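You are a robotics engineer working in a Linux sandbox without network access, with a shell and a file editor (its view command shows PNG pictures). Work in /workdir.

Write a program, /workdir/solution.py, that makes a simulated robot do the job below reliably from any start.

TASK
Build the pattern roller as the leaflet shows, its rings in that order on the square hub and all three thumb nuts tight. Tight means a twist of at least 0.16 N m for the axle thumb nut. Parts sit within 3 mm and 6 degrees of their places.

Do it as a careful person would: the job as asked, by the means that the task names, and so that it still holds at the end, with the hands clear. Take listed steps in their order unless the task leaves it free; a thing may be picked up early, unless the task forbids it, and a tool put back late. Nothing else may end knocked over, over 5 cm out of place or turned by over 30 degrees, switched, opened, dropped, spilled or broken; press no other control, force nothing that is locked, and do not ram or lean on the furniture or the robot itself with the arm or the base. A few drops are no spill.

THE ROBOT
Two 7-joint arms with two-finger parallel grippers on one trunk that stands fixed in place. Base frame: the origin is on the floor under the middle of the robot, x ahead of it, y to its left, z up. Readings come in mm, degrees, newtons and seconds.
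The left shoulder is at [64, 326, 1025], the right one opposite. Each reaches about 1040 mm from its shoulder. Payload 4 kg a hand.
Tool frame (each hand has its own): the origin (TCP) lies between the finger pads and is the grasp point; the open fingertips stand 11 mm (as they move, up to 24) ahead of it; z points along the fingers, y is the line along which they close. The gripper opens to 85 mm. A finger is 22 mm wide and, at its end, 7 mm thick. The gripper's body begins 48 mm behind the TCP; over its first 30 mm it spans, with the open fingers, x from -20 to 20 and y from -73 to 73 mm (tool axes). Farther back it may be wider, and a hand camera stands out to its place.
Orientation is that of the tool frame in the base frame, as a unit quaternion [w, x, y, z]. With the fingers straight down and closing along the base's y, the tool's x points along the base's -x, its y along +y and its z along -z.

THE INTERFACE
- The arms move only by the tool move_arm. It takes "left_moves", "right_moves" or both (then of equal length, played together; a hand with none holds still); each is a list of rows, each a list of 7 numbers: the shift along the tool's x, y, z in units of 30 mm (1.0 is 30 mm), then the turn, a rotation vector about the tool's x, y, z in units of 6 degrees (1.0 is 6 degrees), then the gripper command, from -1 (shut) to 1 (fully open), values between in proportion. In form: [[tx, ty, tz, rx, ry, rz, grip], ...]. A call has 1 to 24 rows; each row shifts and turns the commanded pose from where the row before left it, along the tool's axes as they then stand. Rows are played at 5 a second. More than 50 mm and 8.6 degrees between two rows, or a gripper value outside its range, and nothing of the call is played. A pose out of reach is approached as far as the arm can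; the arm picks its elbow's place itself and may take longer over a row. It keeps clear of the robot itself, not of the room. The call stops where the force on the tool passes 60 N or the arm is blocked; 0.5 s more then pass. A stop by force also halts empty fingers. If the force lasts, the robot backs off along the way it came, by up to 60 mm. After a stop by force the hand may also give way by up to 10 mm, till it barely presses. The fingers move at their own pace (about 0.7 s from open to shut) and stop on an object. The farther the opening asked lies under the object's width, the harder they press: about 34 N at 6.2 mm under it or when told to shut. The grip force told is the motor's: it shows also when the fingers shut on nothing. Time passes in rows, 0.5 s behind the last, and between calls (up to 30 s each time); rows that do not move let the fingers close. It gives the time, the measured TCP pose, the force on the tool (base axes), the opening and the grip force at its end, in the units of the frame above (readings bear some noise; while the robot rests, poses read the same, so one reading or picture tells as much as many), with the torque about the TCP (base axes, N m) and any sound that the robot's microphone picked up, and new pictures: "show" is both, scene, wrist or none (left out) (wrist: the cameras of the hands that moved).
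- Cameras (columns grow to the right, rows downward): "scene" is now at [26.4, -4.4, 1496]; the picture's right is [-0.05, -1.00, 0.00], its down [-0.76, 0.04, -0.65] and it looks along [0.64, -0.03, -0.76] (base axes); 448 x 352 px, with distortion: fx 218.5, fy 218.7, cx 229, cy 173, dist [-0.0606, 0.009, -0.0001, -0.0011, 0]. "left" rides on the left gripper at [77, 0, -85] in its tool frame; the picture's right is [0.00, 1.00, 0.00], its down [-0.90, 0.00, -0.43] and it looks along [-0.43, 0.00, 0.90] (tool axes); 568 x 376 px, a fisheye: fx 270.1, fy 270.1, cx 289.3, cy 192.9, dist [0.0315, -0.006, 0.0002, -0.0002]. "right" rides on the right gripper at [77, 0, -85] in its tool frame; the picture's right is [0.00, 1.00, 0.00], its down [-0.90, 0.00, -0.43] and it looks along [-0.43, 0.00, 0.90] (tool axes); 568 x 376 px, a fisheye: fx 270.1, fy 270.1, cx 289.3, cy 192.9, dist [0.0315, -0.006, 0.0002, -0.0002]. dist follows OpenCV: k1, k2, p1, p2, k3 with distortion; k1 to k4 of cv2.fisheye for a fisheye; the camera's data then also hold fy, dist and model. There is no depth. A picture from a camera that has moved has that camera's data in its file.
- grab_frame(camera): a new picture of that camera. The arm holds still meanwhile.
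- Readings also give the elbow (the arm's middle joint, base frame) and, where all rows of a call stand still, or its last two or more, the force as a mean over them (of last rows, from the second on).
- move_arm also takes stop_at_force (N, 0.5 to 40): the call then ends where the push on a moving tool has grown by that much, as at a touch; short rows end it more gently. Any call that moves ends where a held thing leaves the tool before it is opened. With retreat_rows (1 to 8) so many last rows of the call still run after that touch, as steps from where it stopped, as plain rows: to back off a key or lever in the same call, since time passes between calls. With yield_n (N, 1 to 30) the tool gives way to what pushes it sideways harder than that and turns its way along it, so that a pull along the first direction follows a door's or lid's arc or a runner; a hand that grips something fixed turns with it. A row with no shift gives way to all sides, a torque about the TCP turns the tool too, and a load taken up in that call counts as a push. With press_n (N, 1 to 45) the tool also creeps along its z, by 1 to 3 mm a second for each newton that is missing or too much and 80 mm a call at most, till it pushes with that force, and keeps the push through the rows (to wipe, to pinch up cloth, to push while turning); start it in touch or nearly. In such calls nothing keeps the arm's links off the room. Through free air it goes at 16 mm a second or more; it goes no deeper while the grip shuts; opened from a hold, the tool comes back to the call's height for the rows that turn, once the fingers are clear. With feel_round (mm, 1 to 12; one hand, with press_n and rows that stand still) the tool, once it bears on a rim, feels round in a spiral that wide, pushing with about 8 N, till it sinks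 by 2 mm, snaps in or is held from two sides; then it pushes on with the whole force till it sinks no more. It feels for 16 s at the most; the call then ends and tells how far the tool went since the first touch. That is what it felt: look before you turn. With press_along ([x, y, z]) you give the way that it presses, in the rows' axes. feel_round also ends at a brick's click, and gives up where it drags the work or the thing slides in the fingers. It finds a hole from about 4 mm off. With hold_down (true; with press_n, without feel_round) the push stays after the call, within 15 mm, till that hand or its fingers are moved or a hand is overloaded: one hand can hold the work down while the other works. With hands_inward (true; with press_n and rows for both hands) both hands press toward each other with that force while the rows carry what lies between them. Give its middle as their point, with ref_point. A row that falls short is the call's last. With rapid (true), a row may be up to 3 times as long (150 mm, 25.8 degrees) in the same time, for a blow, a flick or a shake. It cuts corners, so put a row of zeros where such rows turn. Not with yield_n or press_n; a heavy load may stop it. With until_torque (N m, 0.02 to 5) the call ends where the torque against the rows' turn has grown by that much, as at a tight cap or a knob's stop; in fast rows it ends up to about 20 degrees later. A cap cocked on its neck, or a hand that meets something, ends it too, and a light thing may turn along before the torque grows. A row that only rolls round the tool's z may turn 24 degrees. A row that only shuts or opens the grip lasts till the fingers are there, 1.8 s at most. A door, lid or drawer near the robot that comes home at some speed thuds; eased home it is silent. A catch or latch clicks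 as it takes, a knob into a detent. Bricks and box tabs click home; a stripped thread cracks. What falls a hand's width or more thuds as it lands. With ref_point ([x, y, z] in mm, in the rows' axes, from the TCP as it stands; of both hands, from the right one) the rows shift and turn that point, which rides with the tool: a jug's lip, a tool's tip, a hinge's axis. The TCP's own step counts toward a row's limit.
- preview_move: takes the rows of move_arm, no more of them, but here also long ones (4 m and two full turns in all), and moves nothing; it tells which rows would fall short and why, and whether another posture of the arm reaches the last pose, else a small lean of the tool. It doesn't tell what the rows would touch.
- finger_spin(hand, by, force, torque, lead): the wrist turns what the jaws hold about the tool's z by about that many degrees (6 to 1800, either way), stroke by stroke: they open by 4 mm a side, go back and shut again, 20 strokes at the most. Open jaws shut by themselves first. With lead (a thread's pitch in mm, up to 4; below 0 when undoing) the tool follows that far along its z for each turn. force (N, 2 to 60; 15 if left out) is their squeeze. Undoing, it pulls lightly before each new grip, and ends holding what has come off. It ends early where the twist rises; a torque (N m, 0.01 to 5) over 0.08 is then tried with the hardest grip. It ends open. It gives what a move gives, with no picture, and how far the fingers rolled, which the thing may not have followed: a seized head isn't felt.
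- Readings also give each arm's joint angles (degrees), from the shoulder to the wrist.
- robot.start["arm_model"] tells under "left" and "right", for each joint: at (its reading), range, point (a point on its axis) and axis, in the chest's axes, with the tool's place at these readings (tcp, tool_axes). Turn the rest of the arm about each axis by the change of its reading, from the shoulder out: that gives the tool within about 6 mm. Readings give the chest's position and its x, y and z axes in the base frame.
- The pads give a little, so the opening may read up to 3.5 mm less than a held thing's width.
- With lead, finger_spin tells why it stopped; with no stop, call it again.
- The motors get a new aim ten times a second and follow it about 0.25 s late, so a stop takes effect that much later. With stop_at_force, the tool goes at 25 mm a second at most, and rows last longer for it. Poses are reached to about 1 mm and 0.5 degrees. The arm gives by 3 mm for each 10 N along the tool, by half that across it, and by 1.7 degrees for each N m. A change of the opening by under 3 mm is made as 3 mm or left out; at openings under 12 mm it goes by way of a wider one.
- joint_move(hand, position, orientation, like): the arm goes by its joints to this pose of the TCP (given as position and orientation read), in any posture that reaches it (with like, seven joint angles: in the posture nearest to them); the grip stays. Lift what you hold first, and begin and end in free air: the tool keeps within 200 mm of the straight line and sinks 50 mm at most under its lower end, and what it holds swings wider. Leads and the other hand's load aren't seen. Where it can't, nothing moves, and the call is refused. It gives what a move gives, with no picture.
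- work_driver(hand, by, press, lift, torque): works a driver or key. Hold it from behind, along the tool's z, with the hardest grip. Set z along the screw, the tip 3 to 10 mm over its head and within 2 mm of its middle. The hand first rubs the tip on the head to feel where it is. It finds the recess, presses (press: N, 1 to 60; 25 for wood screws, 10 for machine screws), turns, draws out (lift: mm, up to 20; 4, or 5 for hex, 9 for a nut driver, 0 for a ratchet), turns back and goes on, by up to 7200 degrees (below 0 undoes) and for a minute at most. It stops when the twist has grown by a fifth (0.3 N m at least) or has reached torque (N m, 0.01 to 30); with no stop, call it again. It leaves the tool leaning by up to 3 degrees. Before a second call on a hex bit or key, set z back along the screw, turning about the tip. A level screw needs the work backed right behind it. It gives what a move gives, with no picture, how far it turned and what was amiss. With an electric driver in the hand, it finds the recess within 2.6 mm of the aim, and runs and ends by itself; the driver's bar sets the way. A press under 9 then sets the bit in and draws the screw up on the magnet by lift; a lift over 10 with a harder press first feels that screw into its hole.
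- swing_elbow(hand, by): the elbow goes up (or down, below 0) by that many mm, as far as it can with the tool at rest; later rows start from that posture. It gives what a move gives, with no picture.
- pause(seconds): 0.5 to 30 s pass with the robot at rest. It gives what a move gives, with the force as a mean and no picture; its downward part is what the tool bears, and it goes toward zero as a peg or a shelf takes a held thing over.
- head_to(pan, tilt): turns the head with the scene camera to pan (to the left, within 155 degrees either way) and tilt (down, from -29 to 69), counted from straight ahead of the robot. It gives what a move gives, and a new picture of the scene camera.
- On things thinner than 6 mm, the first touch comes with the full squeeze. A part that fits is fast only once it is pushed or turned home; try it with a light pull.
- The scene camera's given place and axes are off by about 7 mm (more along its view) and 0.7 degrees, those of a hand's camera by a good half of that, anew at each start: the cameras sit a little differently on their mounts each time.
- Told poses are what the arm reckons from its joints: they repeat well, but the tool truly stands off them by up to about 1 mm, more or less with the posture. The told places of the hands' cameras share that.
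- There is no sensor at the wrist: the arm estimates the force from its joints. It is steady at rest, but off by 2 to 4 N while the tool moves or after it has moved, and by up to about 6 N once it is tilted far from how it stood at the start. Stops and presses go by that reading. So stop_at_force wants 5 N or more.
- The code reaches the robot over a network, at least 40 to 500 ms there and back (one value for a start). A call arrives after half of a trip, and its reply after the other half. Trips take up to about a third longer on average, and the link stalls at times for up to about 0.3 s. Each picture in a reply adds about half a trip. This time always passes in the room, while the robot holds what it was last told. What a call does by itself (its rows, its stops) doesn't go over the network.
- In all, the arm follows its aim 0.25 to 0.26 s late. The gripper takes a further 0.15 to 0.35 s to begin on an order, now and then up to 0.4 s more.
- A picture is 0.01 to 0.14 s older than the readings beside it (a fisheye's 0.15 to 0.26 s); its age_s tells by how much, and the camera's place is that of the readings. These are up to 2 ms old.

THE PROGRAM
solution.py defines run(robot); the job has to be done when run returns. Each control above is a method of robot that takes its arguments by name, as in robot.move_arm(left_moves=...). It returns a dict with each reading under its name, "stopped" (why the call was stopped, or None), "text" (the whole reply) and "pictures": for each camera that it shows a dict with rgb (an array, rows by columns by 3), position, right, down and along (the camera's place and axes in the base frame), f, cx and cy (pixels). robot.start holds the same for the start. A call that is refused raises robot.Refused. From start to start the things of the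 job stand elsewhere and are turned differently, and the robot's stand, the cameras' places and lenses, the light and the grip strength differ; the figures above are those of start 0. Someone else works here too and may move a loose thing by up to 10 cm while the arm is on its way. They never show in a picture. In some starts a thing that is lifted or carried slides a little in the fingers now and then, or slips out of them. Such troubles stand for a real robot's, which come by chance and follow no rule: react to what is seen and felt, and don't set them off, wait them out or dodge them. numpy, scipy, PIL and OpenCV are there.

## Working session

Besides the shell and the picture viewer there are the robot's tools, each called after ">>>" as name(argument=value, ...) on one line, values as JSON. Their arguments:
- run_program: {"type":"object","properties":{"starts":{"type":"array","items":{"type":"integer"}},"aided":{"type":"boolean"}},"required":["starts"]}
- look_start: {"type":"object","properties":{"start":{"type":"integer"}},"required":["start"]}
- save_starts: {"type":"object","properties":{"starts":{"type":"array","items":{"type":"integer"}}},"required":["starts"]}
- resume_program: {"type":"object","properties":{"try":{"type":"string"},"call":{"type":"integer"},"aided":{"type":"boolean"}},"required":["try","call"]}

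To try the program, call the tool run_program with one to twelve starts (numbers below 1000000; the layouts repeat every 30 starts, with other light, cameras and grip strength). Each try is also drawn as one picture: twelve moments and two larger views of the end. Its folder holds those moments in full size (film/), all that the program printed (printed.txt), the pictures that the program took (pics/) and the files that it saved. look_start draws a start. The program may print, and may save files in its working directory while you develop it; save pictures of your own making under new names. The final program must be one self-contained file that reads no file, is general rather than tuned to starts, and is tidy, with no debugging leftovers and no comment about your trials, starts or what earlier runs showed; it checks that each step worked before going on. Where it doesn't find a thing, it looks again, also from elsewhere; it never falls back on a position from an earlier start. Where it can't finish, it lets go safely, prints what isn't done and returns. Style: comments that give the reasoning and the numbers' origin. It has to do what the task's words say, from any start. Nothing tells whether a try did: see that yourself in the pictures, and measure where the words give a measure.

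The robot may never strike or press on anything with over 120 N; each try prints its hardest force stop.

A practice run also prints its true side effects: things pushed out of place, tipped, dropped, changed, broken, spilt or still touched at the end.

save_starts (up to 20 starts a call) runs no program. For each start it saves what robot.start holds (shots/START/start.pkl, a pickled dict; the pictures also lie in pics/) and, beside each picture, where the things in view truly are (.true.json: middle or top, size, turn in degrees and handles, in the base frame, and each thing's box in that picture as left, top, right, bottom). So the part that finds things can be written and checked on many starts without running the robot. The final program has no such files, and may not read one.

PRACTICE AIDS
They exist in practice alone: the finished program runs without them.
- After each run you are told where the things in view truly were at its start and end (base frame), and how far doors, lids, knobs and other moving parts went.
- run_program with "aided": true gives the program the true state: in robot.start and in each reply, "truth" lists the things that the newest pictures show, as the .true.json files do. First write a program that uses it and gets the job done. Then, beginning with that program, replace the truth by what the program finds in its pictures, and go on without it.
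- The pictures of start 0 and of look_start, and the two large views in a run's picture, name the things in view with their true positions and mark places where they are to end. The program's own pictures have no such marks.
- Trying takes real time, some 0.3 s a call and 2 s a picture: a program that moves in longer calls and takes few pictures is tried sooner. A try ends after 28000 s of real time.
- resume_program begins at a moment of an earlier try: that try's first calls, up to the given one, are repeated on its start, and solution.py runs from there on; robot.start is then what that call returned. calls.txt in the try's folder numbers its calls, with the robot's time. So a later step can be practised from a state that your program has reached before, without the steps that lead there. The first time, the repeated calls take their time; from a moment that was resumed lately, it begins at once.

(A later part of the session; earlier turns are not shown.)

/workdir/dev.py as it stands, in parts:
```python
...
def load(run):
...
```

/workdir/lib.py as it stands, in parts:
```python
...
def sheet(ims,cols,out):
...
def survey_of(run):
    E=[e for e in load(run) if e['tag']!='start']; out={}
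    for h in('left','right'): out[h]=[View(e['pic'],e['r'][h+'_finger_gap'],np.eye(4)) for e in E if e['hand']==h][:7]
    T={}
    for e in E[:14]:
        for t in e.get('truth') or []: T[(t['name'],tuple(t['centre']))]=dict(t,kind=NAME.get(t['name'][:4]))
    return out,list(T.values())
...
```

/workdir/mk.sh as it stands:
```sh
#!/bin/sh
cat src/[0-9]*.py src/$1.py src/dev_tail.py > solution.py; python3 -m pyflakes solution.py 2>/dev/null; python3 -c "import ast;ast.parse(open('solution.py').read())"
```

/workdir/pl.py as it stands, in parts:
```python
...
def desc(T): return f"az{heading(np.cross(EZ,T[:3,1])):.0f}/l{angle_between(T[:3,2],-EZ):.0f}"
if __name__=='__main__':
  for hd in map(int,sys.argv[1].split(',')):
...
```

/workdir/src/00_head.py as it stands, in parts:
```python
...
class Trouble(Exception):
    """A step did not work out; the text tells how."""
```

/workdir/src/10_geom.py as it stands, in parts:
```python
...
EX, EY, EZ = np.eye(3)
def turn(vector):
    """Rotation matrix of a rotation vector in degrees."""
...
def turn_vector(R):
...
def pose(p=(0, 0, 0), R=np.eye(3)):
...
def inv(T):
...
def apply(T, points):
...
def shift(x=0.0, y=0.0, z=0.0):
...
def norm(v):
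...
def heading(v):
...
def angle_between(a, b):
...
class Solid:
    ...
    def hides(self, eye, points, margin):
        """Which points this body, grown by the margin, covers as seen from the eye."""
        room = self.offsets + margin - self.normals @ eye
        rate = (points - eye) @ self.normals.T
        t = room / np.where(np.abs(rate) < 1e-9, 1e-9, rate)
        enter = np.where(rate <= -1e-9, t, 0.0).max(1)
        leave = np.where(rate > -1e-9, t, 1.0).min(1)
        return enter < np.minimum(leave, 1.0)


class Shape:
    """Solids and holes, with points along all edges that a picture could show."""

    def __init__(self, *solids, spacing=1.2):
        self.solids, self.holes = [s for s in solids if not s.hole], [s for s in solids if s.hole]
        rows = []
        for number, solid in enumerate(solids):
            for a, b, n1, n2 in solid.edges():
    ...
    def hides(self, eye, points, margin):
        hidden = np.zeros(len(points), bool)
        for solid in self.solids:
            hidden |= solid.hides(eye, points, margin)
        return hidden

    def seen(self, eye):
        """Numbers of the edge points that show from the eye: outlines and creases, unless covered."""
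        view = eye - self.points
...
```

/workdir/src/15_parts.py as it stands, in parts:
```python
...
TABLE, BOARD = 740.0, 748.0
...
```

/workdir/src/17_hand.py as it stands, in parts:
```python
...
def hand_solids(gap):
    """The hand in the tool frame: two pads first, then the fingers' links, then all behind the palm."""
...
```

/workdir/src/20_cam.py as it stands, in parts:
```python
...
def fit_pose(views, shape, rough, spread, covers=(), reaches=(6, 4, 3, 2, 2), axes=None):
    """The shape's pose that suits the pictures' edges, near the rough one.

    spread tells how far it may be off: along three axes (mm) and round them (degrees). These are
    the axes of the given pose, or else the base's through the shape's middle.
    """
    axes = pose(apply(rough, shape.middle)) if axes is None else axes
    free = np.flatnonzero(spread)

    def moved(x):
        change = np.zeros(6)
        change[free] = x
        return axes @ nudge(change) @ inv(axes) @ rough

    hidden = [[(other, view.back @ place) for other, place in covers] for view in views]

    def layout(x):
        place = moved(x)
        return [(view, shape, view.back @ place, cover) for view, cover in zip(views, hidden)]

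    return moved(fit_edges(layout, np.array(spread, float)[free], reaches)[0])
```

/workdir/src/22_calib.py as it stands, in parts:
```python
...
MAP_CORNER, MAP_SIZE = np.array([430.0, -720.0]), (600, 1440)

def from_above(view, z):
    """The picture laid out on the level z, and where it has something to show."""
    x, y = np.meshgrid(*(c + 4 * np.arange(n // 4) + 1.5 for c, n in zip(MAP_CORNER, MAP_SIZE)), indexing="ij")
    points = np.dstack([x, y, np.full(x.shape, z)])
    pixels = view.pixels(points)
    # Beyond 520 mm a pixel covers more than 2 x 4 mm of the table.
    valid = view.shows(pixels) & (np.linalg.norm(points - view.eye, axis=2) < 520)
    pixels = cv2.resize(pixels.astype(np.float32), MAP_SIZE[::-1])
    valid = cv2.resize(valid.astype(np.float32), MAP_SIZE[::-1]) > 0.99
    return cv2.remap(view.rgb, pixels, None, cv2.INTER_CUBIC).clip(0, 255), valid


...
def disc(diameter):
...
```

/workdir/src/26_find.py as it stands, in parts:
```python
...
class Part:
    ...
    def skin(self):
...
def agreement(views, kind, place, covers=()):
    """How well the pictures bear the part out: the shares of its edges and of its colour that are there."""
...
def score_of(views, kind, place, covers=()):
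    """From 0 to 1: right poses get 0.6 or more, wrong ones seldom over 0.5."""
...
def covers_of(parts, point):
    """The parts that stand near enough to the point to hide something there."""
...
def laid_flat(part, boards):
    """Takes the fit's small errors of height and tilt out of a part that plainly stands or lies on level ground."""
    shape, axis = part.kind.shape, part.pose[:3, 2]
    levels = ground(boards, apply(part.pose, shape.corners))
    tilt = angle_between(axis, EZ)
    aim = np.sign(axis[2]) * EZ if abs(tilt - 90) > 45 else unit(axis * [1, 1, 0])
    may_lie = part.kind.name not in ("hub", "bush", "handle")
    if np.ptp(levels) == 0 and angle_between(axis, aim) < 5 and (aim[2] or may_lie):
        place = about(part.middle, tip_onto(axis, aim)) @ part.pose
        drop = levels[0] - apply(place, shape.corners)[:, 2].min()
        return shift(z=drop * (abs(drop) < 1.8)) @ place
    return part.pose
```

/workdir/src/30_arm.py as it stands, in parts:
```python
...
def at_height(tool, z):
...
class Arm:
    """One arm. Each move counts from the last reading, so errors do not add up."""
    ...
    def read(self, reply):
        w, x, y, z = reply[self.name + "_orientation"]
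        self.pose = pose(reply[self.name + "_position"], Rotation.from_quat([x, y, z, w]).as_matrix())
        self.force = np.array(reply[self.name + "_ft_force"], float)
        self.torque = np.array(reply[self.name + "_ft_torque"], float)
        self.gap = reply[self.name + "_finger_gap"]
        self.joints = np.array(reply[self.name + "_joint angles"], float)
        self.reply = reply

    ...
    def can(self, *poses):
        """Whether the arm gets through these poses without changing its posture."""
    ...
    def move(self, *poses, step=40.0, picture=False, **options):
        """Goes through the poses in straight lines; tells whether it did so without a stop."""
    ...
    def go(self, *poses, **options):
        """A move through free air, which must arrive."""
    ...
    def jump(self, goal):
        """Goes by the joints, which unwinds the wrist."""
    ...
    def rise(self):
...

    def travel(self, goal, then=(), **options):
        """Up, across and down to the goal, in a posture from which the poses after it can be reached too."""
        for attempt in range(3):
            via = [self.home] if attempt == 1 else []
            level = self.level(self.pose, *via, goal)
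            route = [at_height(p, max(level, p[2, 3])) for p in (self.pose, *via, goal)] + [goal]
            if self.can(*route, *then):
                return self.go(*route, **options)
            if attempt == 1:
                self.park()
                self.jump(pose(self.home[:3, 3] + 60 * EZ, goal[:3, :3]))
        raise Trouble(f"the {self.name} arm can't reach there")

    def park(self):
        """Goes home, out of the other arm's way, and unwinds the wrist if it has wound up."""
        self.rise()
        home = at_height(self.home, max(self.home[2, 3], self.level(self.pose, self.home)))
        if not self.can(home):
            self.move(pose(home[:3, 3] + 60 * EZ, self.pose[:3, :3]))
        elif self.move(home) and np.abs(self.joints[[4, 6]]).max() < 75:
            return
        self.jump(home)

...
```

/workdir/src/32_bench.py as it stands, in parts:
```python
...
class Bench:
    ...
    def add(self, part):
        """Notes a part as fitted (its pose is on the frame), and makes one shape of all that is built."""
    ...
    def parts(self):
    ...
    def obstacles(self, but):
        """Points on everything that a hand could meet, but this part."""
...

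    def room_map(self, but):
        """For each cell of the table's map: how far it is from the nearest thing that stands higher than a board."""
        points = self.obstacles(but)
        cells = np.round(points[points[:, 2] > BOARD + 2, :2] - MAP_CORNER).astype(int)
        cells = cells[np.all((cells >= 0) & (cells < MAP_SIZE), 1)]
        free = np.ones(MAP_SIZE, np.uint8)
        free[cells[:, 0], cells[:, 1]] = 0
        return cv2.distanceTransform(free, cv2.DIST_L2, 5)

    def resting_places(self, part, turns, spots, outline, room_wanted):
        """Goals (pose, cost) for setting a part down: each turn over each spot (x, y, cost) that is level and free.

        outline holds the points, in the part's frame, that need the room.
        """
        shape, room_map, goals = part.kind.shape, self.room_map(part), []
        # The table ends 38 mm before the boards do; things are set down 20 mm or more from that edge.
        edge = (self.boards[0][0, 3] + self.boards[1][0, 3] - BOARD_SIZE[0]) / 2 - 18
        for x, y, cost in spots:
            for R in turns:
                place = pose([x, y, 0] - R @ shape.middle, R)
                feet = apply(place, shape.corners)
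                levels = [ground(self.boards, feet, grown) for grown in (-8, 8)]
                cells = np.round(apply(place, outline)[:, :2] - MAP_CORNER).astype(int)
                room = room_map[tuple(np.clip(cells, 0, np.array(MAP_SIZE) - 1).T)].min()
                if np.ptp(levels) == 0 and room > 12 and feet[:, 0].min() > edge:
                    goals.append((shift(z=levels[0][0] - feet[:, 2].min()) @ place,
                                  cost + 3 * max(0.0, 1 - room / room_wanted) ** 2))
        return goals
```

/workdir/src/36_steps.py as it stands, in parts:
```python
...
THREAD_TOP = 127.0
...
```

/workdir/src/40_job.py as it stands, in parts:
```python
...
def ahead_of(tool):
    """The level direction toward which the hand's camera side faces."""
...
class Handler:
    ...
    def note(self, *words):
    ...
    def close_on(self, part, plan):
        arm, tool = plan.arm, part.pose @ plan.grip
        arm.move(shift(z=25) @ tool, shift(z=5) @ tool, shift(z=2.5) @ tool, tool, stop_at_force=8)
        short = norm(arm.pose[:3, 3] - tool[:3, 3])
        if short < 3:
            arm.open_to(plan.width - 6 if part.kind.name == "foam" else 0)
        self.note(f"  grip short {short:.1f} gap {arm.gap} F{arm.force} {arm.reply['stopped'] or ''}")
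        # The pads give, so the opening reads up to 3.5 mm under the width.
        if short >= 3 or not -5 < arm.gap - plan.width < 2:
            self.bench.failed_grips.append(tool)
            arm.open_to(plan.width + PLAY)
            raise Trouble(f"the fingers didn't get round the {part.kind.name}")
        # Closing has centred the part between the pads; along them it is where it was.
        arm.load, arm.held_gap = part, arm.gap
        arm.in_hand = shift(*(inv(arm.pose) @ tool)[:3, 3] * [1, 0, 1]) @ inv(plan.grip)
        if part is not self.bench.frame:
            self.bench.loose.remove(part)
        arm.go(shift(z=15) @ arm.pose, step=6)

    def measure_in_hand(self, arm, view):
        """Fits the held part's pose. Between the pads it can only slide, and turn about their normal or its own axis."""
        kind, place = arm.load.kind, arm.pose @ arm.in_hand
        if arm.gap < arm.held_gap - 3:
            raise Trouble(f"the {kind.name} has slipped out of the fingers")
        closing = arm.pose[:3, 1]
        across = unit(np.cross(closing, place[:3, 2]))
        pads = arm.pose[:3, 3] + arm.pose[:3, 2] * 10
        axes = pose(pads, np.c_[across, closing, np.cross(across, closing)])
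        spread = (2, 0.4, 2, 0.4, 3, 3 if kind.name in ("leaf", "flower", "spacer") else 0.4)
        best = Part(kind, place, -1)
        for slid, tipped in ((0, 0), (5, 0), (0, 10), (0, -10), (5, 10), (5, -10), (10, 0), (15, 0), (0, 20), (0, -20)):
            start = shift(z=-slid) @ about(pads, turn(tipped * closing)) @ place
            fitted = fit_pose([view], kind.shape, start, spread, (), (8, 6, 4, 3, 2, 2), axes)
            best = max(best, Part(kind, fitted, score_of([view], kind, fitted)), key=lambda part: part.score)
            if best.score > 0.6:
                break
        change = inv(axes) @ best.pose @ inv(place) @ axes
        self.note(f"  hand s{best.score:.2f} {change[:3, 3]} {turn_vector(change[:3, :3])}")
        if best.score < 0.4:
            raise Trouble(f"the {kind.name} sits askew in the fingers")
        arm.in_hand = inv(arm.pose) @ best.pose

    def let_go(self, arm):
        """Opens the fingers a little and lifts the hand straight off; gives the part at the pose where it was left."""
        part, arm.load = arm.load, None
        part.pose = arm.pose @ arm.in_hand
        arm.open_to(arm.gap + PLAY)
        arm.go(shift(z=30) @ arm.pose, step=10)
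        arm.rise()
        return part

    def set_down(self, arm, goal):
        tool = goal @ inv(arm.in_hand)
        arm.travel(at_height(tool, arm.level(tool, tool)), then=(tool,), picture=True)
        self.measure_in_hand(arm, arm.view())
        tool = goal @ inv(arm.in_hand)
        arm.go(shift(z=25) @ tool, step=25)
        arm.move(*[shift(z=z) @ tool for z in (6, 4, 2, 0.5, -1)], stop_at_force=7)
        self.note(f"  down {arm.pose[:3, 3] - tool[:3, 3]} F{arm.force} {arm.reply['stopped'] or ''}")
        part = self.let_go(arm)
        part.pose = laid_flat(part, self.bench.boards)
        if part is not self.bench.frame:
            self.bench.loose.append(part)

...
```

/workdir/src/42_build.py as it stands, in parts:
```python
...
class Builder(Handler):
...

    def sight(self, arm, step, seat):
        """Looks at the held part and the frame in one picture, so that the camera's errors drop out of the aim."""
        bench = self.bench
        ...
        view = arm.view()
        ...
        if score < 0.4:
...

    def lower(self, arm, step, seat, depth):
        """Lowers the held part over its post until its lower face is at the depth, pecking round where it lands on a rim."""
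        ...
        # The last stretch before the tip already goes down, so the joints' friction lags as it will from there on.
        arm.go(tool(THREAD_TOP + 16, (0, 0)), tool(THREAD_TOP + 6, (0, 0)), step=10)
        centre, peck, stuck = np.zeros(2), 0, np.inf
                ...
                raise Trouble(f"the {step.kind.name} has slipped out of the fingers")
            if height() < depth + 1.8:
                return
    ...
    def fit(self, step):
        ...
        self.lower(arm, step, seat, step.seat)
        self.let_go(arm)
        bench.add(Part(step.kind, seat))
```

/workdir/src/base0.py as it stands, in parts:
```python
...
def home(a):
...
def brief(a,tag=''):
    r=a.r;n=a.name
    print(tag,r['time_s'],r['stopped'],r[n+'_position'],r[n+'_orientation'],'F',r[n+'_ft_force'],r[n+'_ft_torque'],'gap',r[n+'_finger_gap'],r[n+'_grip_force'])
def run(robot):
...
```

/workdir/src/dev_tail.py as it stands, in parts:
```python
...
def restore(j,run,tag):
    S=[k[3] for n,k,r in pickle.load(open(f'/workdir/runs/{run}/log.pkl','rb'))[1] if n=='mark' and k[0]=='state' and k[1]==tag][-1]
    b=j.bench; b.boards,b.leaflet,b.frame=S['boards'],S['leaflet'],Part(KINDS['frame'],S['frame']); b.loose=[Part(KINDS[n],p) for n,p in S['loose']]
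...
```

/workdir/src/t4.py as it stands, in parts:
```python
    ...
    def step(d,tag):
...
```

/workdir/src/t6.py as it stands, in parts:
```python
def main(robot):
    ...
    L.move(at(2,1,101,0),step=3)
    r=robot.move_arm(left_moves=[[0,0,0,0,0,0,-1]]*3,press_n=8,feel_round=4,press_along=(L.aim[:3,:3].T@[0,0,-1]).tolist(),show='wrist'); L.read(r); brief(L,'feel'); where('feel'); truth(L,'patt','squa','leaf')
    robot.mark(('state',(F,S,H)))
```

View /workdir/runs/012_start2/film.png

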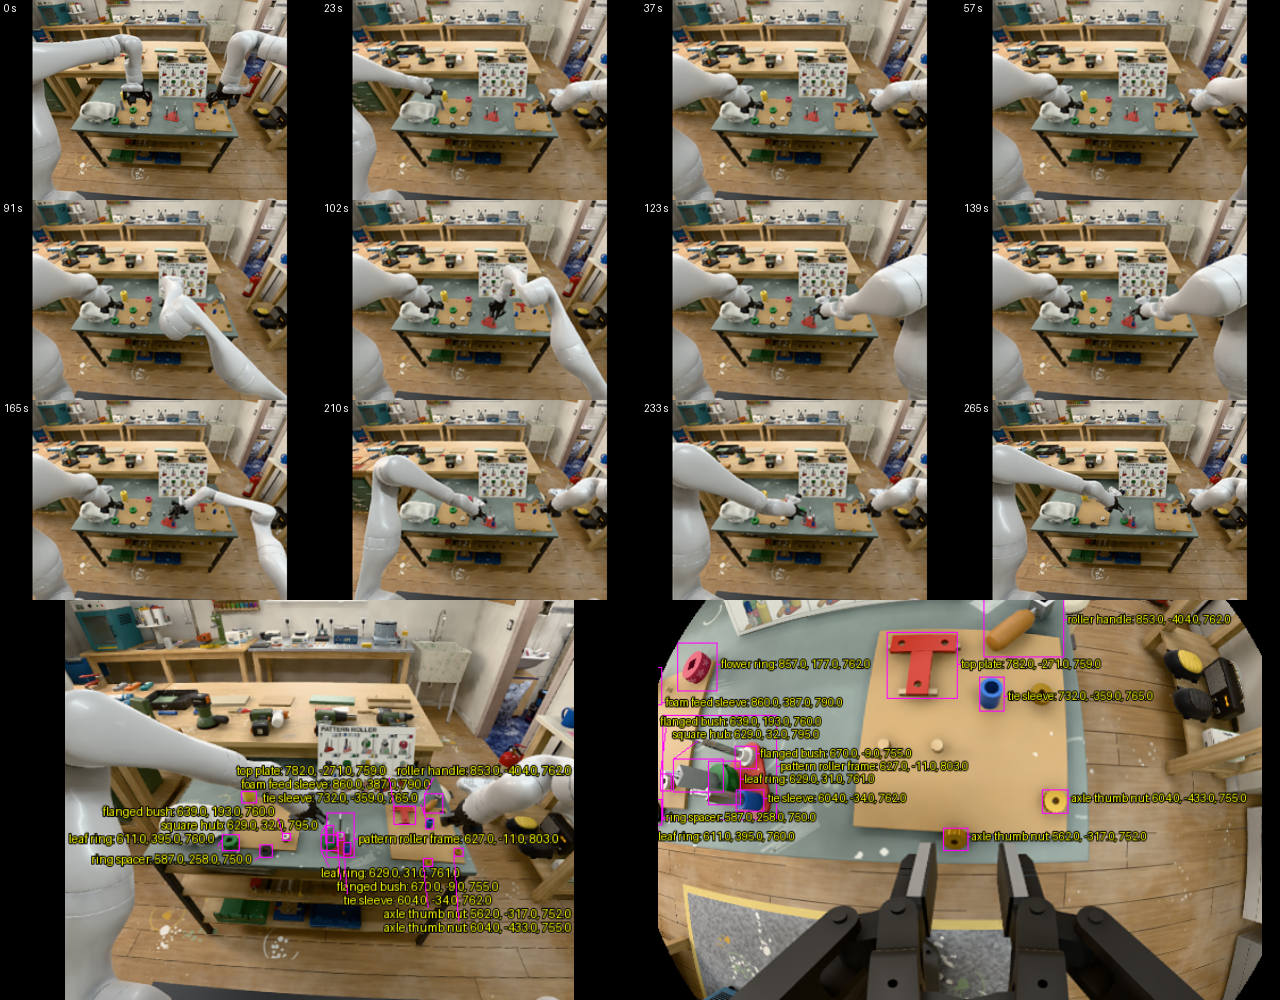

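```bash
cd /workdir && tail -8 runs/012_start2/calls.txt; ls runs/012_start2 runs/012_start2/pics | tail -22; cat > rv.py <<'E'
from lib import *
def log_of(run): return pickle.load(open(f'runs/{run}/log.pkl','rb'))[1]
def pics(run): return [(r['time_s'],h,p,r) for n,k,r in log_of(run) if n!='mark' for h,p in r.get('pictures',{}).items()]
def calls(run,t0,t1):
    for n,k,r in log_of(run):
        if n!='mark' and t0<=r.get('time_s',-1)<=t1:
            h=k.get('hand') or ('left' if 'left_moves' in k else 'right')
            print(r['time_s'],n,h,len(k.get(h+'_moves',[])),np.array(r[h+'_position']),'gap',r[h+'_finger_gap'],r[h+'_grip_force'],'F',np.array(r[h+'_ft_force']),'J',np.round(r[h+'_joint angles']).astype(int),' | '.join(l for l in r['text'].split('\n') if not l.startswith(('time_s','left','right','chest','head')))[:200])
if __name__=='__main__':
    run,t0,t1=sys.argv[1],float(sys.argv[2]),float(sys.argv[3])
    if 'q' not in sys.argv: calls(run,t0,t1)
    ims=[cv2.putText(np.ascontiguousarray(p['rgb'][40:,84:484,::-1]),f'{t:.0f} {h}',(4,16),0,.55,(0,0,255),2) for t,h,p,r in pics(run) if t0<=t<=t1]
    if ims: sheet(ims,min(3,len(ims)),'v/s.png')
E
rm -f v/s.png; python3 rv.py 012_start2 254 270
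```

```text
97 252.4 s move_arm
98 254.9 s move_arm
99 257.4 s move_arm
100 259.4 s move_arm
101 260.7 s move_arm
102 261.0 s preview_move
103 263.9 s move_arm
104 265.2 s move_arm
067_right.json
067_right.png
073_right.json
073_right.png
091_left.json
091_left.png
092_left.json
092_left.png
098_left.json
098_left.png
108_left.json
108_left.png
110_left.json
110_left.png
115_left.json
115_left.png
124_left.json
124_left.png
125_left.json
125_left.png
131_left.json
131_left.png
254.9 move_arm left 8 [691.7 155.2 810.6] gap 55.0 0.1 F [-1.1 -1.1  0.1] J [-14  53 -32  93   2  11  40] 
257.4 move_arm left 4 [693.1 156.5 777.1] gap 55.0 0.1 F [-1.9 -0.7  1.1] J [-15  58 -33  91   2  11  41] 
259.4 move_arm left 1 [693.3 156.6 777.1] gap 43.2 38.9 F [-0.8 -0.8 -0.4] J [-15  58 -33  91   2  11  41] 
260.7 move_arm left 3 [693.  156.5 792.1] gap 43.2 39.1 F [-0.5 -1.3 -1.1] J [-15  56 -33  91   2  13  41] 
263.9 move_arm left 11 [601.   58.4 914.6] gap 43.2 39.3 F [-0.1  0.2 -0.7] J [  3  33 -24 103  -2  14  26] 
265.2 move_arm left 5 [605.   54.7 913.8] gap 0.0 29.4 F [-1.1 -0.3 -0.2] J [  3  34 -25 102  -2  14  27] heard: thud | stopped in row 1 (left hand): the held thing left the tool; the commanded pose is now the measured one
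```

View /workdir/v/s.png

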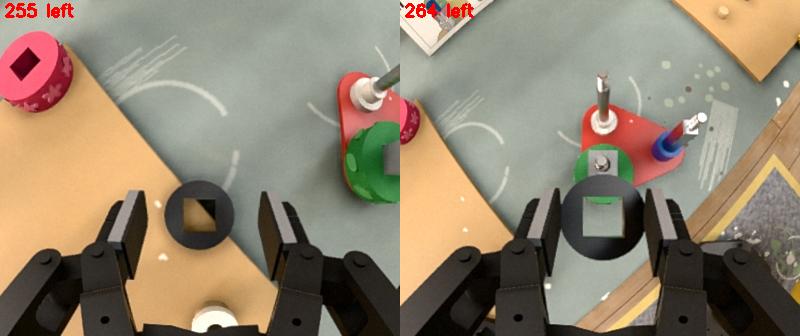

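```bash
cd /workdir && cat > src/t10.py <<'E'
TAIL=14
def main(robot):
    a=Arm(robot,'left'); a.opening=0
    for k in range(10):
        r=robot.grab_frame(camera='left')
        print(r.get('time_s'),r.get('left_finger_gap'),[(t['centre'],t['tilt']) for t in r['truth'] if 'spacer' in t['name'] and t['centre'][1]<200])
E
./mk.sh t10
```

```text
(no output)
```

>>> resume_program(try="012_start2", call=103, aided=true)

```text
start 2: the program ran to its end; ended at 268 s after 10 calls; force stops 0; side effects: none; picture: runs/013_start2/film.png
truly, at the start (base frame, mm): pattern roller frame middle [684.0, -17.0, 803.0], turned -168.0 degrees; square hub middle [745.0, 377.0, 798.0], turned -136.0 degrees; leaf ring middle [611.0, 395.0, 760.0], turned 88.0 degrees; ring spacer middle [587.0, 258.0, 750.0], turned 177.0 degrees; flower ring middle [857.0, 177.0, 762.0], turned -174.0 degrees; ring spacer middle [697.0, 152.0, 752.0], turned -43.0 degrees; leaf ring middle [726.0, 285.0, 760.0], turned -37.0 degrees; flanged bush middle [640.0, 278.0, 758.0], turned -91.0 degrees; foam feed sleeve middle [860.0, 387.0, 790.0], turned 166.0 degrees; flanged bush middle [639.0, 193.0, 760.0], turned -91.0 degrees; tie sleeve middle [698.0, -210.0, 765.0], turned -4.0 degrees; tie sleeve middle [732.0, -359.0, 765.0], turned -72.0 degrees; roller handle middle [853.0, -404.0, 762.0], turned -131.0 degrees; top plate middle [782.0, -271.0, 759.0], turned -93.0 degrees; axle thumb nut middle [562.0, -317.0, 752.0], turned 75.0 degrees; axle thumb nut middle [604.0, -433.0, 755.0], turned 145.0 degrees
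truly, at the end (base frame, mm): pattern roller frame middle [627.0, -11.0, 803.0], turned -45.0 degrees; square hub middle [629.0, 32.0, 795.0], turned 136.0 degrees; leaf ring middle [611.0, 395.0, 760.0], turned 88.0 degrees; ring spacer middle [587.0, 258.0, 750.0], turned 177.0 degrees; flower ring middle [857.0, 177.0, 762.0], turned -174.0 degrees; ring spacer middle [119.0, -149.0, 50.0], turned 83.0 degrees; leaf ring middle [629.0, 31.0, 761.0], turned -45.0 degrees; flanged bush middle [670.0, -9.0, 755.0], turned -47.0 degrees; foam feed sleeve middle [860.0, 387.0, 790.0], turned 166.0 degrees; flanged bush middle [639.0, 193.0, 760.0], turned -91.0 degrees; tie sleeve middle [604.0, -34.0, 762.0], turned 15.0 degrees; tie sleeve middle [732.0, -359.0, 765.0], turned -72.0 degrees; roller handle middle [853.0, -404.0, 762.0], turned -131.0 degrees; top plate middle [782.0, -271.0, 759.0], turned -93.0 degrees; axle thumb nut middle [562.0, -317.0, 752.0], turned 75.0 degrees; axle thumb nut middle [604.0, -433.0, 755.0], turned 145.0 degrees
None None [([605.0, 54.0, 889.0], 5)]
None None [([499.0, -7.0, 788.0], 112)]
None None [([319.0, -121.0, 66.0], 88)]
None None [([128.0, -118.0, 68.0], 83)]
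None None [([119.0, -149.0, 50.0], 179)]
None None [([119.0, -149.0, 50.0], 180)]
None None [([119.0, -149.0, 50.0], 180)]
None None [([119.0, -149.0, 50.0], 180)]
None None [([119.0, -149.0, 50.0], 180)]
None None [([119.0, -149.0, 50.0], 180)]
```

```bash
cd /workdir
python3 - <<'E'
s=open('src/30_arm.py').read()
a=s.index("    def travel(self"); b=s.index("    def park(self")
s=s[:a]+'''    def low_route(self, goal, tops):
        """A way to the goal that keeps hand and load just above what stands there: what slips then falls least."""
        start, points = self.pose, np.vstack([solid.skin[::3] for solid in hand_solids(round(self.gap))[:14]])
        points = np.vstack([points, apply(self.in_hand, self.load.kind.shape.skin)])
        travel, swing = (goal - start)[:3, 3] * [1, 1, 0], turn_vector(start[:3, :3].T @ goal[:3, :3])
        count = int(max(norm(travel) / 25, norm(swing) / 6)) + 1
        route = [pose(start[:3, 3] + k * travel, start[:3, :3] @ turn(k * swing)) for k in np.linspace(0, 1, count + 1)]
        lifts = [(lookup(tops, at) + 14 - at[:, 2]).max() for at in (apply(tool, points) for tool in route)]
        # Each place is passed at the height that its neighbours need too, and a climb is never undone.
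        lifts = np.maximum.accumulate([max(0, *lifts[max(k - 1, 0):k + 2]) for k in range(count + 1)])
        return [shift(z=lift) @ tool for lift, tool in zip(lifts, route)]

    def travel(self, goal, then=(), tops=None, **options):
        """Up, across and down to the goal, in a posture from which the poses after it can be reached too."""
        for attempt in range(3):
            via = [self.home] if attempt == 1 else []
            level = self.level(self.pose, *via, goal)
            route = [at_height(p, max(level, p[2, 3])) for p in (self.pose, *via, goal)]
            if attempt == 0 and tops is not None:
                route = [at_height(p, min(p[2, 3], route[-1][2, 3])) for p in self.low_route(goal, tops)]
            if self.can(*route[:-1:len(route) // 12 + 1], route[-1], goal, *then):
                return self.go(*route, goal, **options)
            if attempt == 1:
                self.park()
                self.jump(pose(self.home[:3, 3] + 60 * EZ, goal[:3, :3]))
        raise Trouble(f"the {self.name} arm can't reach there")

'''+s[b:]
open('src/30_arm.py','w').write(s)

s=open('src/22_calib.py').read()
s=s.replace('''def from_above(''','''def map_cells(points):
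    return tuple(np.clip(np.round(points[:, :2] - MAP_CORNER), 0, np.array(MAP_SIZE) - 1).astype(int).T)


def lookup(table_map, points):
    return table_map[map_cells(points)]


def from_above(''')
open('src/22_calib.py','w').write(s)

s=open('src/32_bench.py').read()
a=s.index("    def room_map(self"); b=s.index("    def resting_places")
s=s[:a]+'''    def tops(self, but, grown=18):
        """A map of the greatest height within so many millimetres of each cell."""
        points, tops = self.obstacles(but), np.full(MAP_SIZE, BOARD, np.float32)
        np.maximum.at(tops, map_cells(points), points[:, 2])
        return cv2.dilate(tops, disc(2 * grown + 1))

'''+s[b:]
s=s.replace('''        shape, room_map, goals = part.kind.shape, self.room_map(part), []
''','''        shape, goals = part.kind.shape, []
        rooms = cv2.distanceTransform((self.tops(part, 0) < BOARD + 2).astype(np.uint8), cv2.DIST_L2, 5)
''').replace('''                cells = np.round(apply(place, outline)[:, :2] - MAP_CORNER).astype(int)
                room = room_map[tuple(np.clip(cells, 0, np.array(MAP_SIZE) - 1).T)].min()
''','''                room = lookup(rooms, apply(place, outline)).min()
''')
open('src/32_bench.py','w').write(s)

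s=open('src/26_find.py').read()
s=s.replace("if np.ptp(levels) == 0 and angle_between(axis, aim) < 5 and (aim[2] or may_lie):","if angle_between(axis, aim) < (3 if np.ptp(levels) else 5) and (aim[2] or may_lie) and not (\n            part.kind.name == \"handle\" and np.ptp(levels)):").replace("drop = levels[0] - ","drop = levels.max() - ")
open('src/26_find.py','w').write(s)

s=open('src/40_job.py').read()
s=s.replace("Part(kind, fitted, score_of([view], kind, fitted))","Part(kind, fitted, agreement([view], kind, fitted)[0])")
s=s.replace('''        arm.travel(at_height(tool, arm.level(tool, tool)), then=(tool,), picture=True)
        self.measure_in_hand(arm, arm.view())
        tool = goal @ inv(arm.in_hand)
        arm.go(shift(z=25) @ tool, step=25)
        arm.move(*[shift(z=z) @ tool for z in (6, 4, 2, 0.5, -1)], stop_at_force=7)
''','''        arm.travel(shift(z=25) @ tool, then=(tool,), tops=self.bench.tops(arm.load), picture=True)
        self.measure_in_hand(arm, arm.view())
        tool = goal @ inv(arm.in_hand)
        arm.move(*[shift(z=z) @ tool for z in (20, 6, 4, 2, 0.5, -1)], stop_at_force=7)
''')
s=s.replace('''        arm.go(shift(z=15) @ arm.pose, step=6)''','''        arm.go(shift(z=18) @ arm.pose, step=9)''')
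s=s.replace('''        arm.go(shift(z=30) @ arm.pose, step=10)
        arm.rise()
''','''        arm.go(shift(z=20) @ arm.pose, step=10)
''')
open('src/40_job.py','w').write(s)

s=open('src/42_build.py').read()
a=s.index("    def sight(self"); b=s.index("    def lower(self")
s=s[:a]+'''    def measure_frame(self, view, covers=()):
        bench = self.bench
        covers = [*covers, *covers_of(bench.loose, bench.frame.middle)]
        place = fit_pose([view], bench.built.shape, bench.frame.pose, (4, 4, 0.7, 0, 0, 4), covers, (9, 6, 4, 3, 2, 2))
        score = score_of([view], bench.built, place, covers)
        self.note(f"  frame s{score:.2f} {place[:3, 3] - bench.frame.pose[:3, 3]} {heading(place[:3, 0]):.1f}")
        if score < 0.4:
            raise Trouble("the frame is no longer where it was")
        bench.frame.pose = place

    def sight(self, arm, step, seat):
        """Looks at the held part and the frame in one picture, so that the camera's errors drop out of the aim.

        The part waits right over its post, where the camera looks through its bore and a slip does least harm.
        """
        tool = self.bench.frame.pose @ seat @ inv(arm.in_hand)
        above = shift(z=THREAD_TOP + 12 - step.seat) @ tool
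        arm.travel(above, then=(tool, above), tops=self.bench.tops(None), picture=True)
        view = arm.view()
        self.measure_in_hand(arm, view)
        self.measure_frame(view, [(step.kind.shape, arm.pose @ arm.in_hand)])

    def confirm(self, arm, step, seat):
        """Looks at the part on its post from above and aside, where a wrong height shows as a shift."""
        bench = self.bench
        above = at_height(arm.pose, max(arm.pose[2, 3], arm.level(arm.pose, arm.pose)))
        arm.move(above, shift(*-65 * ahead_of(above)) @ above, picture=True)
        view, others = arm.view(), bench.parts()
        bench.add(Part(step.kind, seat))
        self.measure_frame(view)
        place, covers = bench.frame.pose @ seat, covers_of(bench.parts()[:-1], bench.frame.middle)
        fitted = fit_pose([view], step.kind.shape, place, (0.5, 0.5, 5, 0, 0, 3 * bool(step.kind.fold)), covers)
        self.note(f"  confirm {agreement([view], step.kind, place, covers)[0]:.2f} {agreement([view], step.kind, fitted, covers)[0]:.2f} {fitted[:3, 3] - place[:3, 3]} {heading((fitted @ inv(place))[:3, 0]):.1f}")

'''+s[b:]
s=s.replace("arm.go(tool(THREAD_TOP + 16, (0, 0)), tool(THREAD_TOP + 6, (0, 0)), step=10)","arm.go(tool(THREAD_TOP + 6, (0, 0)), step=4)").replace("depth + 1.8","depth + 3")
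s=s.replace('''        self.let_go(arm)
        bench.add(Part(step.kind, seat))
''','''        self.let_go(arm)
        self.confirm(arm, step, seat)
''')
open('src/42_build.py','w').write(s)
s=open('src/10_geom.py').read()
s=s.replace('''        for solid in self.solids:
            hidden |= solid.hides(eye, points, margin)
        return hidden
''','''        for solid in self.solids:
            hidden |= solid.hides(eye, points, margin)
        for hole in self.holes:
            hidden &= ~hole.passes(eye, points, margin)
        return hidden
''').replace('''        return enter < np.minimum(leave, 1.0)
''','''        return enter < np.minimum(leave, 1.0)

    def passes(self, eye, points, margin):
        """Which points the eye sees clean through this hole, narrowed by the margin."""
        through = np.full(len(points), margin > 0)
        for normal, offset in zip(self.normals[-2:], self.offsets[-2:]):
            t = (offset - normal @ eye) / ((points - eye) @ normal + 1e-9)
            through &= ((eye + t[:, None] * (points - eye)) @ self.normals[:-2].T < self.offsets[:-2] - margin).all(1)
        return through
''')
open('src/10_geom.py','w').write(s)
E
./mk.sh t9
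```

```text
(no output)
```

>>> run_program(starts=[1,5,8])

```text
start 1: the program ran to its end; ended at 511 s after 203 calls; force stops 0; side effects: none; picture: runs/014_start1/film.png
truly, at the start (base frame, mm): pattern roller frame middle [700.0, 52.0, 803.0], turned 7.0 degrees; square hub middle [800.0, 354.0, 798.0], turned -13.0 degrees; leaf ring middle [583.0, 450.0, 760.0], turned -92.0 degrees; ring spacer middle [681.0, 322.0, 752.0], turned 99.0 degrees; flower ring middle [806.0, 268.0, 762.0], turned 160.0 degrees; ring spacer middle [677.0, 241.0, 752.0], turned 139.0 degrees; leaf ring middle [675.0, 446.0, 760.0], turned -92.0 degrees; flanged bush middle [530.0, 347.0, 756.0], turned 24.0 degrees; foam feed sleeve middle [775.0, 443.0, 790.0], turned -92.0 degrees; flanged bush middle [579.0, 277.0, 760.0], turned -92.0 degrees; tie sleeve middle [541.0, -257.0, 765.0], turned 130.0 degrees; tie sleeve middle [816.0, -85.0, 757.0], turned -68.0 degrees; roller handle middle [763.0, -310.0, 763.0], turned -47.0 degrees; top plate middle [734.0, -155.0, 759.0], turned -90.0 degrees; axle thumb nut middle [639.0, -338.0, 755.0], turned 110.0 degrees; axle thumb nut middle [620.0, -264.0, 755.0], turned 90.0 degrees
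truly, at the end (base frame, mm): pattern roller frame middle [564.0, 11.0, 803.0], turned -46.0 degrees; square hub middle [568.0, 54.0, 795.0], turned -45.0 degrees; leaf ring middle [568.0, 55.0, 829.0], turned -135.0 degrees; ring spacer middle [568.0, 54.0, 777.0], turned 45.0 degrees; flower ring middle [568.0, 54.0, 795.0], turned 135.0 degrees; ring spacer middle [568.0, 54.0, 813.0], turned 135.0 degrees; leaf ring middle [567.0, 55.0, 761.0], turned -135.0 degrees; flanged bush middle [608.0, 13.0, 755.0], turned 61.0 degrees; foam feed sleeve middle [775.0, 442.0, 790.0], turned -93.0 degrees; flanged bush middle [579.0, 277.0, 760.0], turned -92.0 degrees; tie sleeve middle [541.0, -257.0, 765.0], turned 130.0 degrees; tie sleeve middle [541.0, -12.0, 762.0], turned -35.0 degrees; roller handle middle [763.0, -310.0, 763.0], turned -47.0 degrees; top plate middle [734.0, -155.0, 759.0], turned -90.0 degrees; axle thumb nut middle [639.0, -338.0, 755.0], turned 110.0 degrees; axle thumb nut middle [620.0, -264.0, 755.0], turned 90.0 degrees
452   grip short 0.7 gap 47.7 F[-0.1 -0.2  3.1] 
454 TROUBLE the fingers didn't get round the foam
511 stock 0.68 foa71 sle76 pla76 nut70 nut74 bus72 han64 nut66

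start 5: the program ran to its end; ended at 273 s after 92 calls; force stops 0; side effects: none; picture: runs/014_start5/film.png
truly, at the start (base frame, mm): pattern roller frame middle [706.0, -108.0, 803.0], turned 100.0 degrees; square hub middle [567.0, 70.0, 755.0], turned -170.0 degrees; leaf ring middle [533.0, 368.0, 760.0], turned 19.0 degrees; ring spacer middle [816.0, 268.0, 749.0], turned -10.0 degrees; flower ring middle [687.0, 241.0, 762.0], turned 139.0 degrees; ring spacer middle [670.0, 125.0, 749.0], turned 8.0 degrees; leaf ring middle [670.0, 345.0, 760.0], turned 100.0 degrees; flanged bush middle [550.0, 255.0, 758.0], turned -22.0 degrees; foam feed sleeve middle [757.0, 353.0, 790.0], turned -90.0 degrees; flanged bush middle [567.0, 180.0, 760.0], turned -90.0 degrees; tie sleeve middle [709.0, -352.0, 765.0], turned 93.0 degrees; tie sleeve middle [510.0, -373.0, 757.0], turned -32.0 degrees; roller handle middle [795.0, -442.0, 762.0], turned -106.0 degrees; top plate middle [754.0, -260.0, 759.0], turned -88.0 degrees; axle thumb nut middle [607.0, -235.0, 755.0], turned -118.0 degrees; axle thumb nut middle [641.0, -434.0, 755.0], turned -152.0 degrees
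truly, at the end (base frame, mm): pattern roller frame middle [579.0, -12.0, 803.0], turned -45.0 degrees; square hub middle [553.0, 78.0, 754.0], turned 170.0 degrees; leaf ring middle [533.0, 368.0, 760.0], turned 19.0 degrees; ring spacer middle [816.0, 268.0, 749.0], turned -10.0 degrees; flower ring middle [687.0, 241.0, 762.0], turned 139.0 degrees; ring spacer middle [670.0, 125.0, 749.0], turned 8.0 degrees; leaf ring middle [670.0, 345.0, 760.0], turned 100.0 degrees; flanged bush middle [550.0, 255.0, 758.0], turned -22.0 degrees; foam feed sleeve middle [757.0, 353.0, 790.0], turned -90.0 degrees; flanged bush middle [567.0, 180.0, 760.0], turned -90.0 degrees; tie sleeve middle [709.0, -352.0, 765.0], turned 93.0 degrees; tie sleeve middle [510.0, -373.0, 757.0], turned -32.0 degrees; roller handle middle [795.0, -442.0, 762.0], turned -106.0 degrees; top plate middle [754.0, -260.0, 759.0], turned -88.0 degrees; axle thumb nut middle [607.0, -235.0, 755.0], turned -118.0 degrees; axle thumb nut middle [641.0, -434.0, 755.0], turned -152.0 degrees
187  plan sleeve left cost 0.2 at [ 510. -375.  757.] tilt 1 pick az-63/l44 put az-30/l45
216 TROUBLE the left arm was stopped: stopped in row 21 (left hand): the arm was blocked (hand on the other arm); the commanded pose is now the measured one
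273 stock 0.77 foa74 lea90 lea77 flo88 sle73 sle73 pla75 han70 nut74 nut79 nut73 spa89 spa73 hub78 bus68 bus65

start 8: the program ran to its end; ended at 420 s after 148 calls; force stops 0; side effects: none; picture: runs/014_start8/film.png
truly, at the start (base frame, mm): pattern roller frame middle [703.0, -52.0, 803.0], turned 131.0 degrees; square hub middle [673.0, 248.0, 798.0], turned 125.0 degrees; leaf ring middle [581.0, 344.0, 760.0], turned 114.0 degrees; ring spacer middle [512.0, 242.0, 749.0], turned -84.0 degrees; flower ring middle [746.0, 123.0, 760.0], turned 138.0 degrees; ring spacer middle [662.0, 180.0, 752.0], turned -90.0 degrees; leaf ring middle [678.0, 354.0, 760.0], turned -148.0 degrees; flanged bush middle [525.0, 154.0, 758.0], turned -85.0 degrees; foam feed sleeve middle [817.0, 290.0, 787.0], turned 76.0 degrees; flanged bush middle [567.0, 180.0, 760.0], turned -90.0 degrees; tie sleeve middle [760.0, -149.0, 752.0], turned -2.0 degrees; tie sleeve middle [627.0, -311.0, 765.0], turned 28.0 degrees; roller handle middle [566.0, -457.0, 755.0], turned 92.0 degrees; top plate middle [740.0, -250.0, 759.0], turned -94.0 degrees; axle thumb nut middle [535.0, -179.0, 755.0], turned -39.0 degrees; axle thumb nut middle [516.0, -286.0, 751.0], turned 158.0 degrees
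truly, at the end (base frame, mm): pattern roller frame middle [578.0, 12.0, 803.0], turned -44.0 degrees; square hub middle [579.0, 55.0, 795.0], turned 136.0 degrees; leaf ring middle [581.0, 344.0, 760.0], turned 114.0 degrees; ring spacer middle [512.0, 242.0, 749.0], turned -84.0 degrees; flower ring middle [746.0, 123.0, 760.0], turned 138.0 degrees; ring spacer middle [604.0, 215.0, 752.0], turned -96.0 degrees; leaf ring middle [579.0, 55.0, 761.0], turned 136.0 degrees; flanged bush middle [621.0, 15.0, 755.0], turned -49.0 degrees; foam feed sleeve middle [817.0, 290.0, 787.0], turned 76.0 degrees; flanged bush middle [567.0, 180.0, 760.0], turned -90.0 degrees; tie sleeve middle [760.0, -149.0, 752.0], turned -2.0 degrees; tie sleeve middle [556.0, -12.0, 762.0], turned 43.0 degrees; roller handle middle [566.0, -457.0, 755.0], turned 92.0 degrees; top plate middle [740.0, -250.0, 759.0], turned -94.0 degrees; axle thumb nut middle [535.0, -179.0, 755.0], turned -39.0 degrees; axle thumb nut middle [516.0, -286.0, 751.0], turned 158.0 degrees
369   look spacer s0.42 moved 0.3 2.3
369 TROUBLE the spacer is no longer where it was
420 stock 0.63 lea72 flo73 sle79 pla82 nut77 nut74 spa70 foa67 han62 nut66 spa69 bus63
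```

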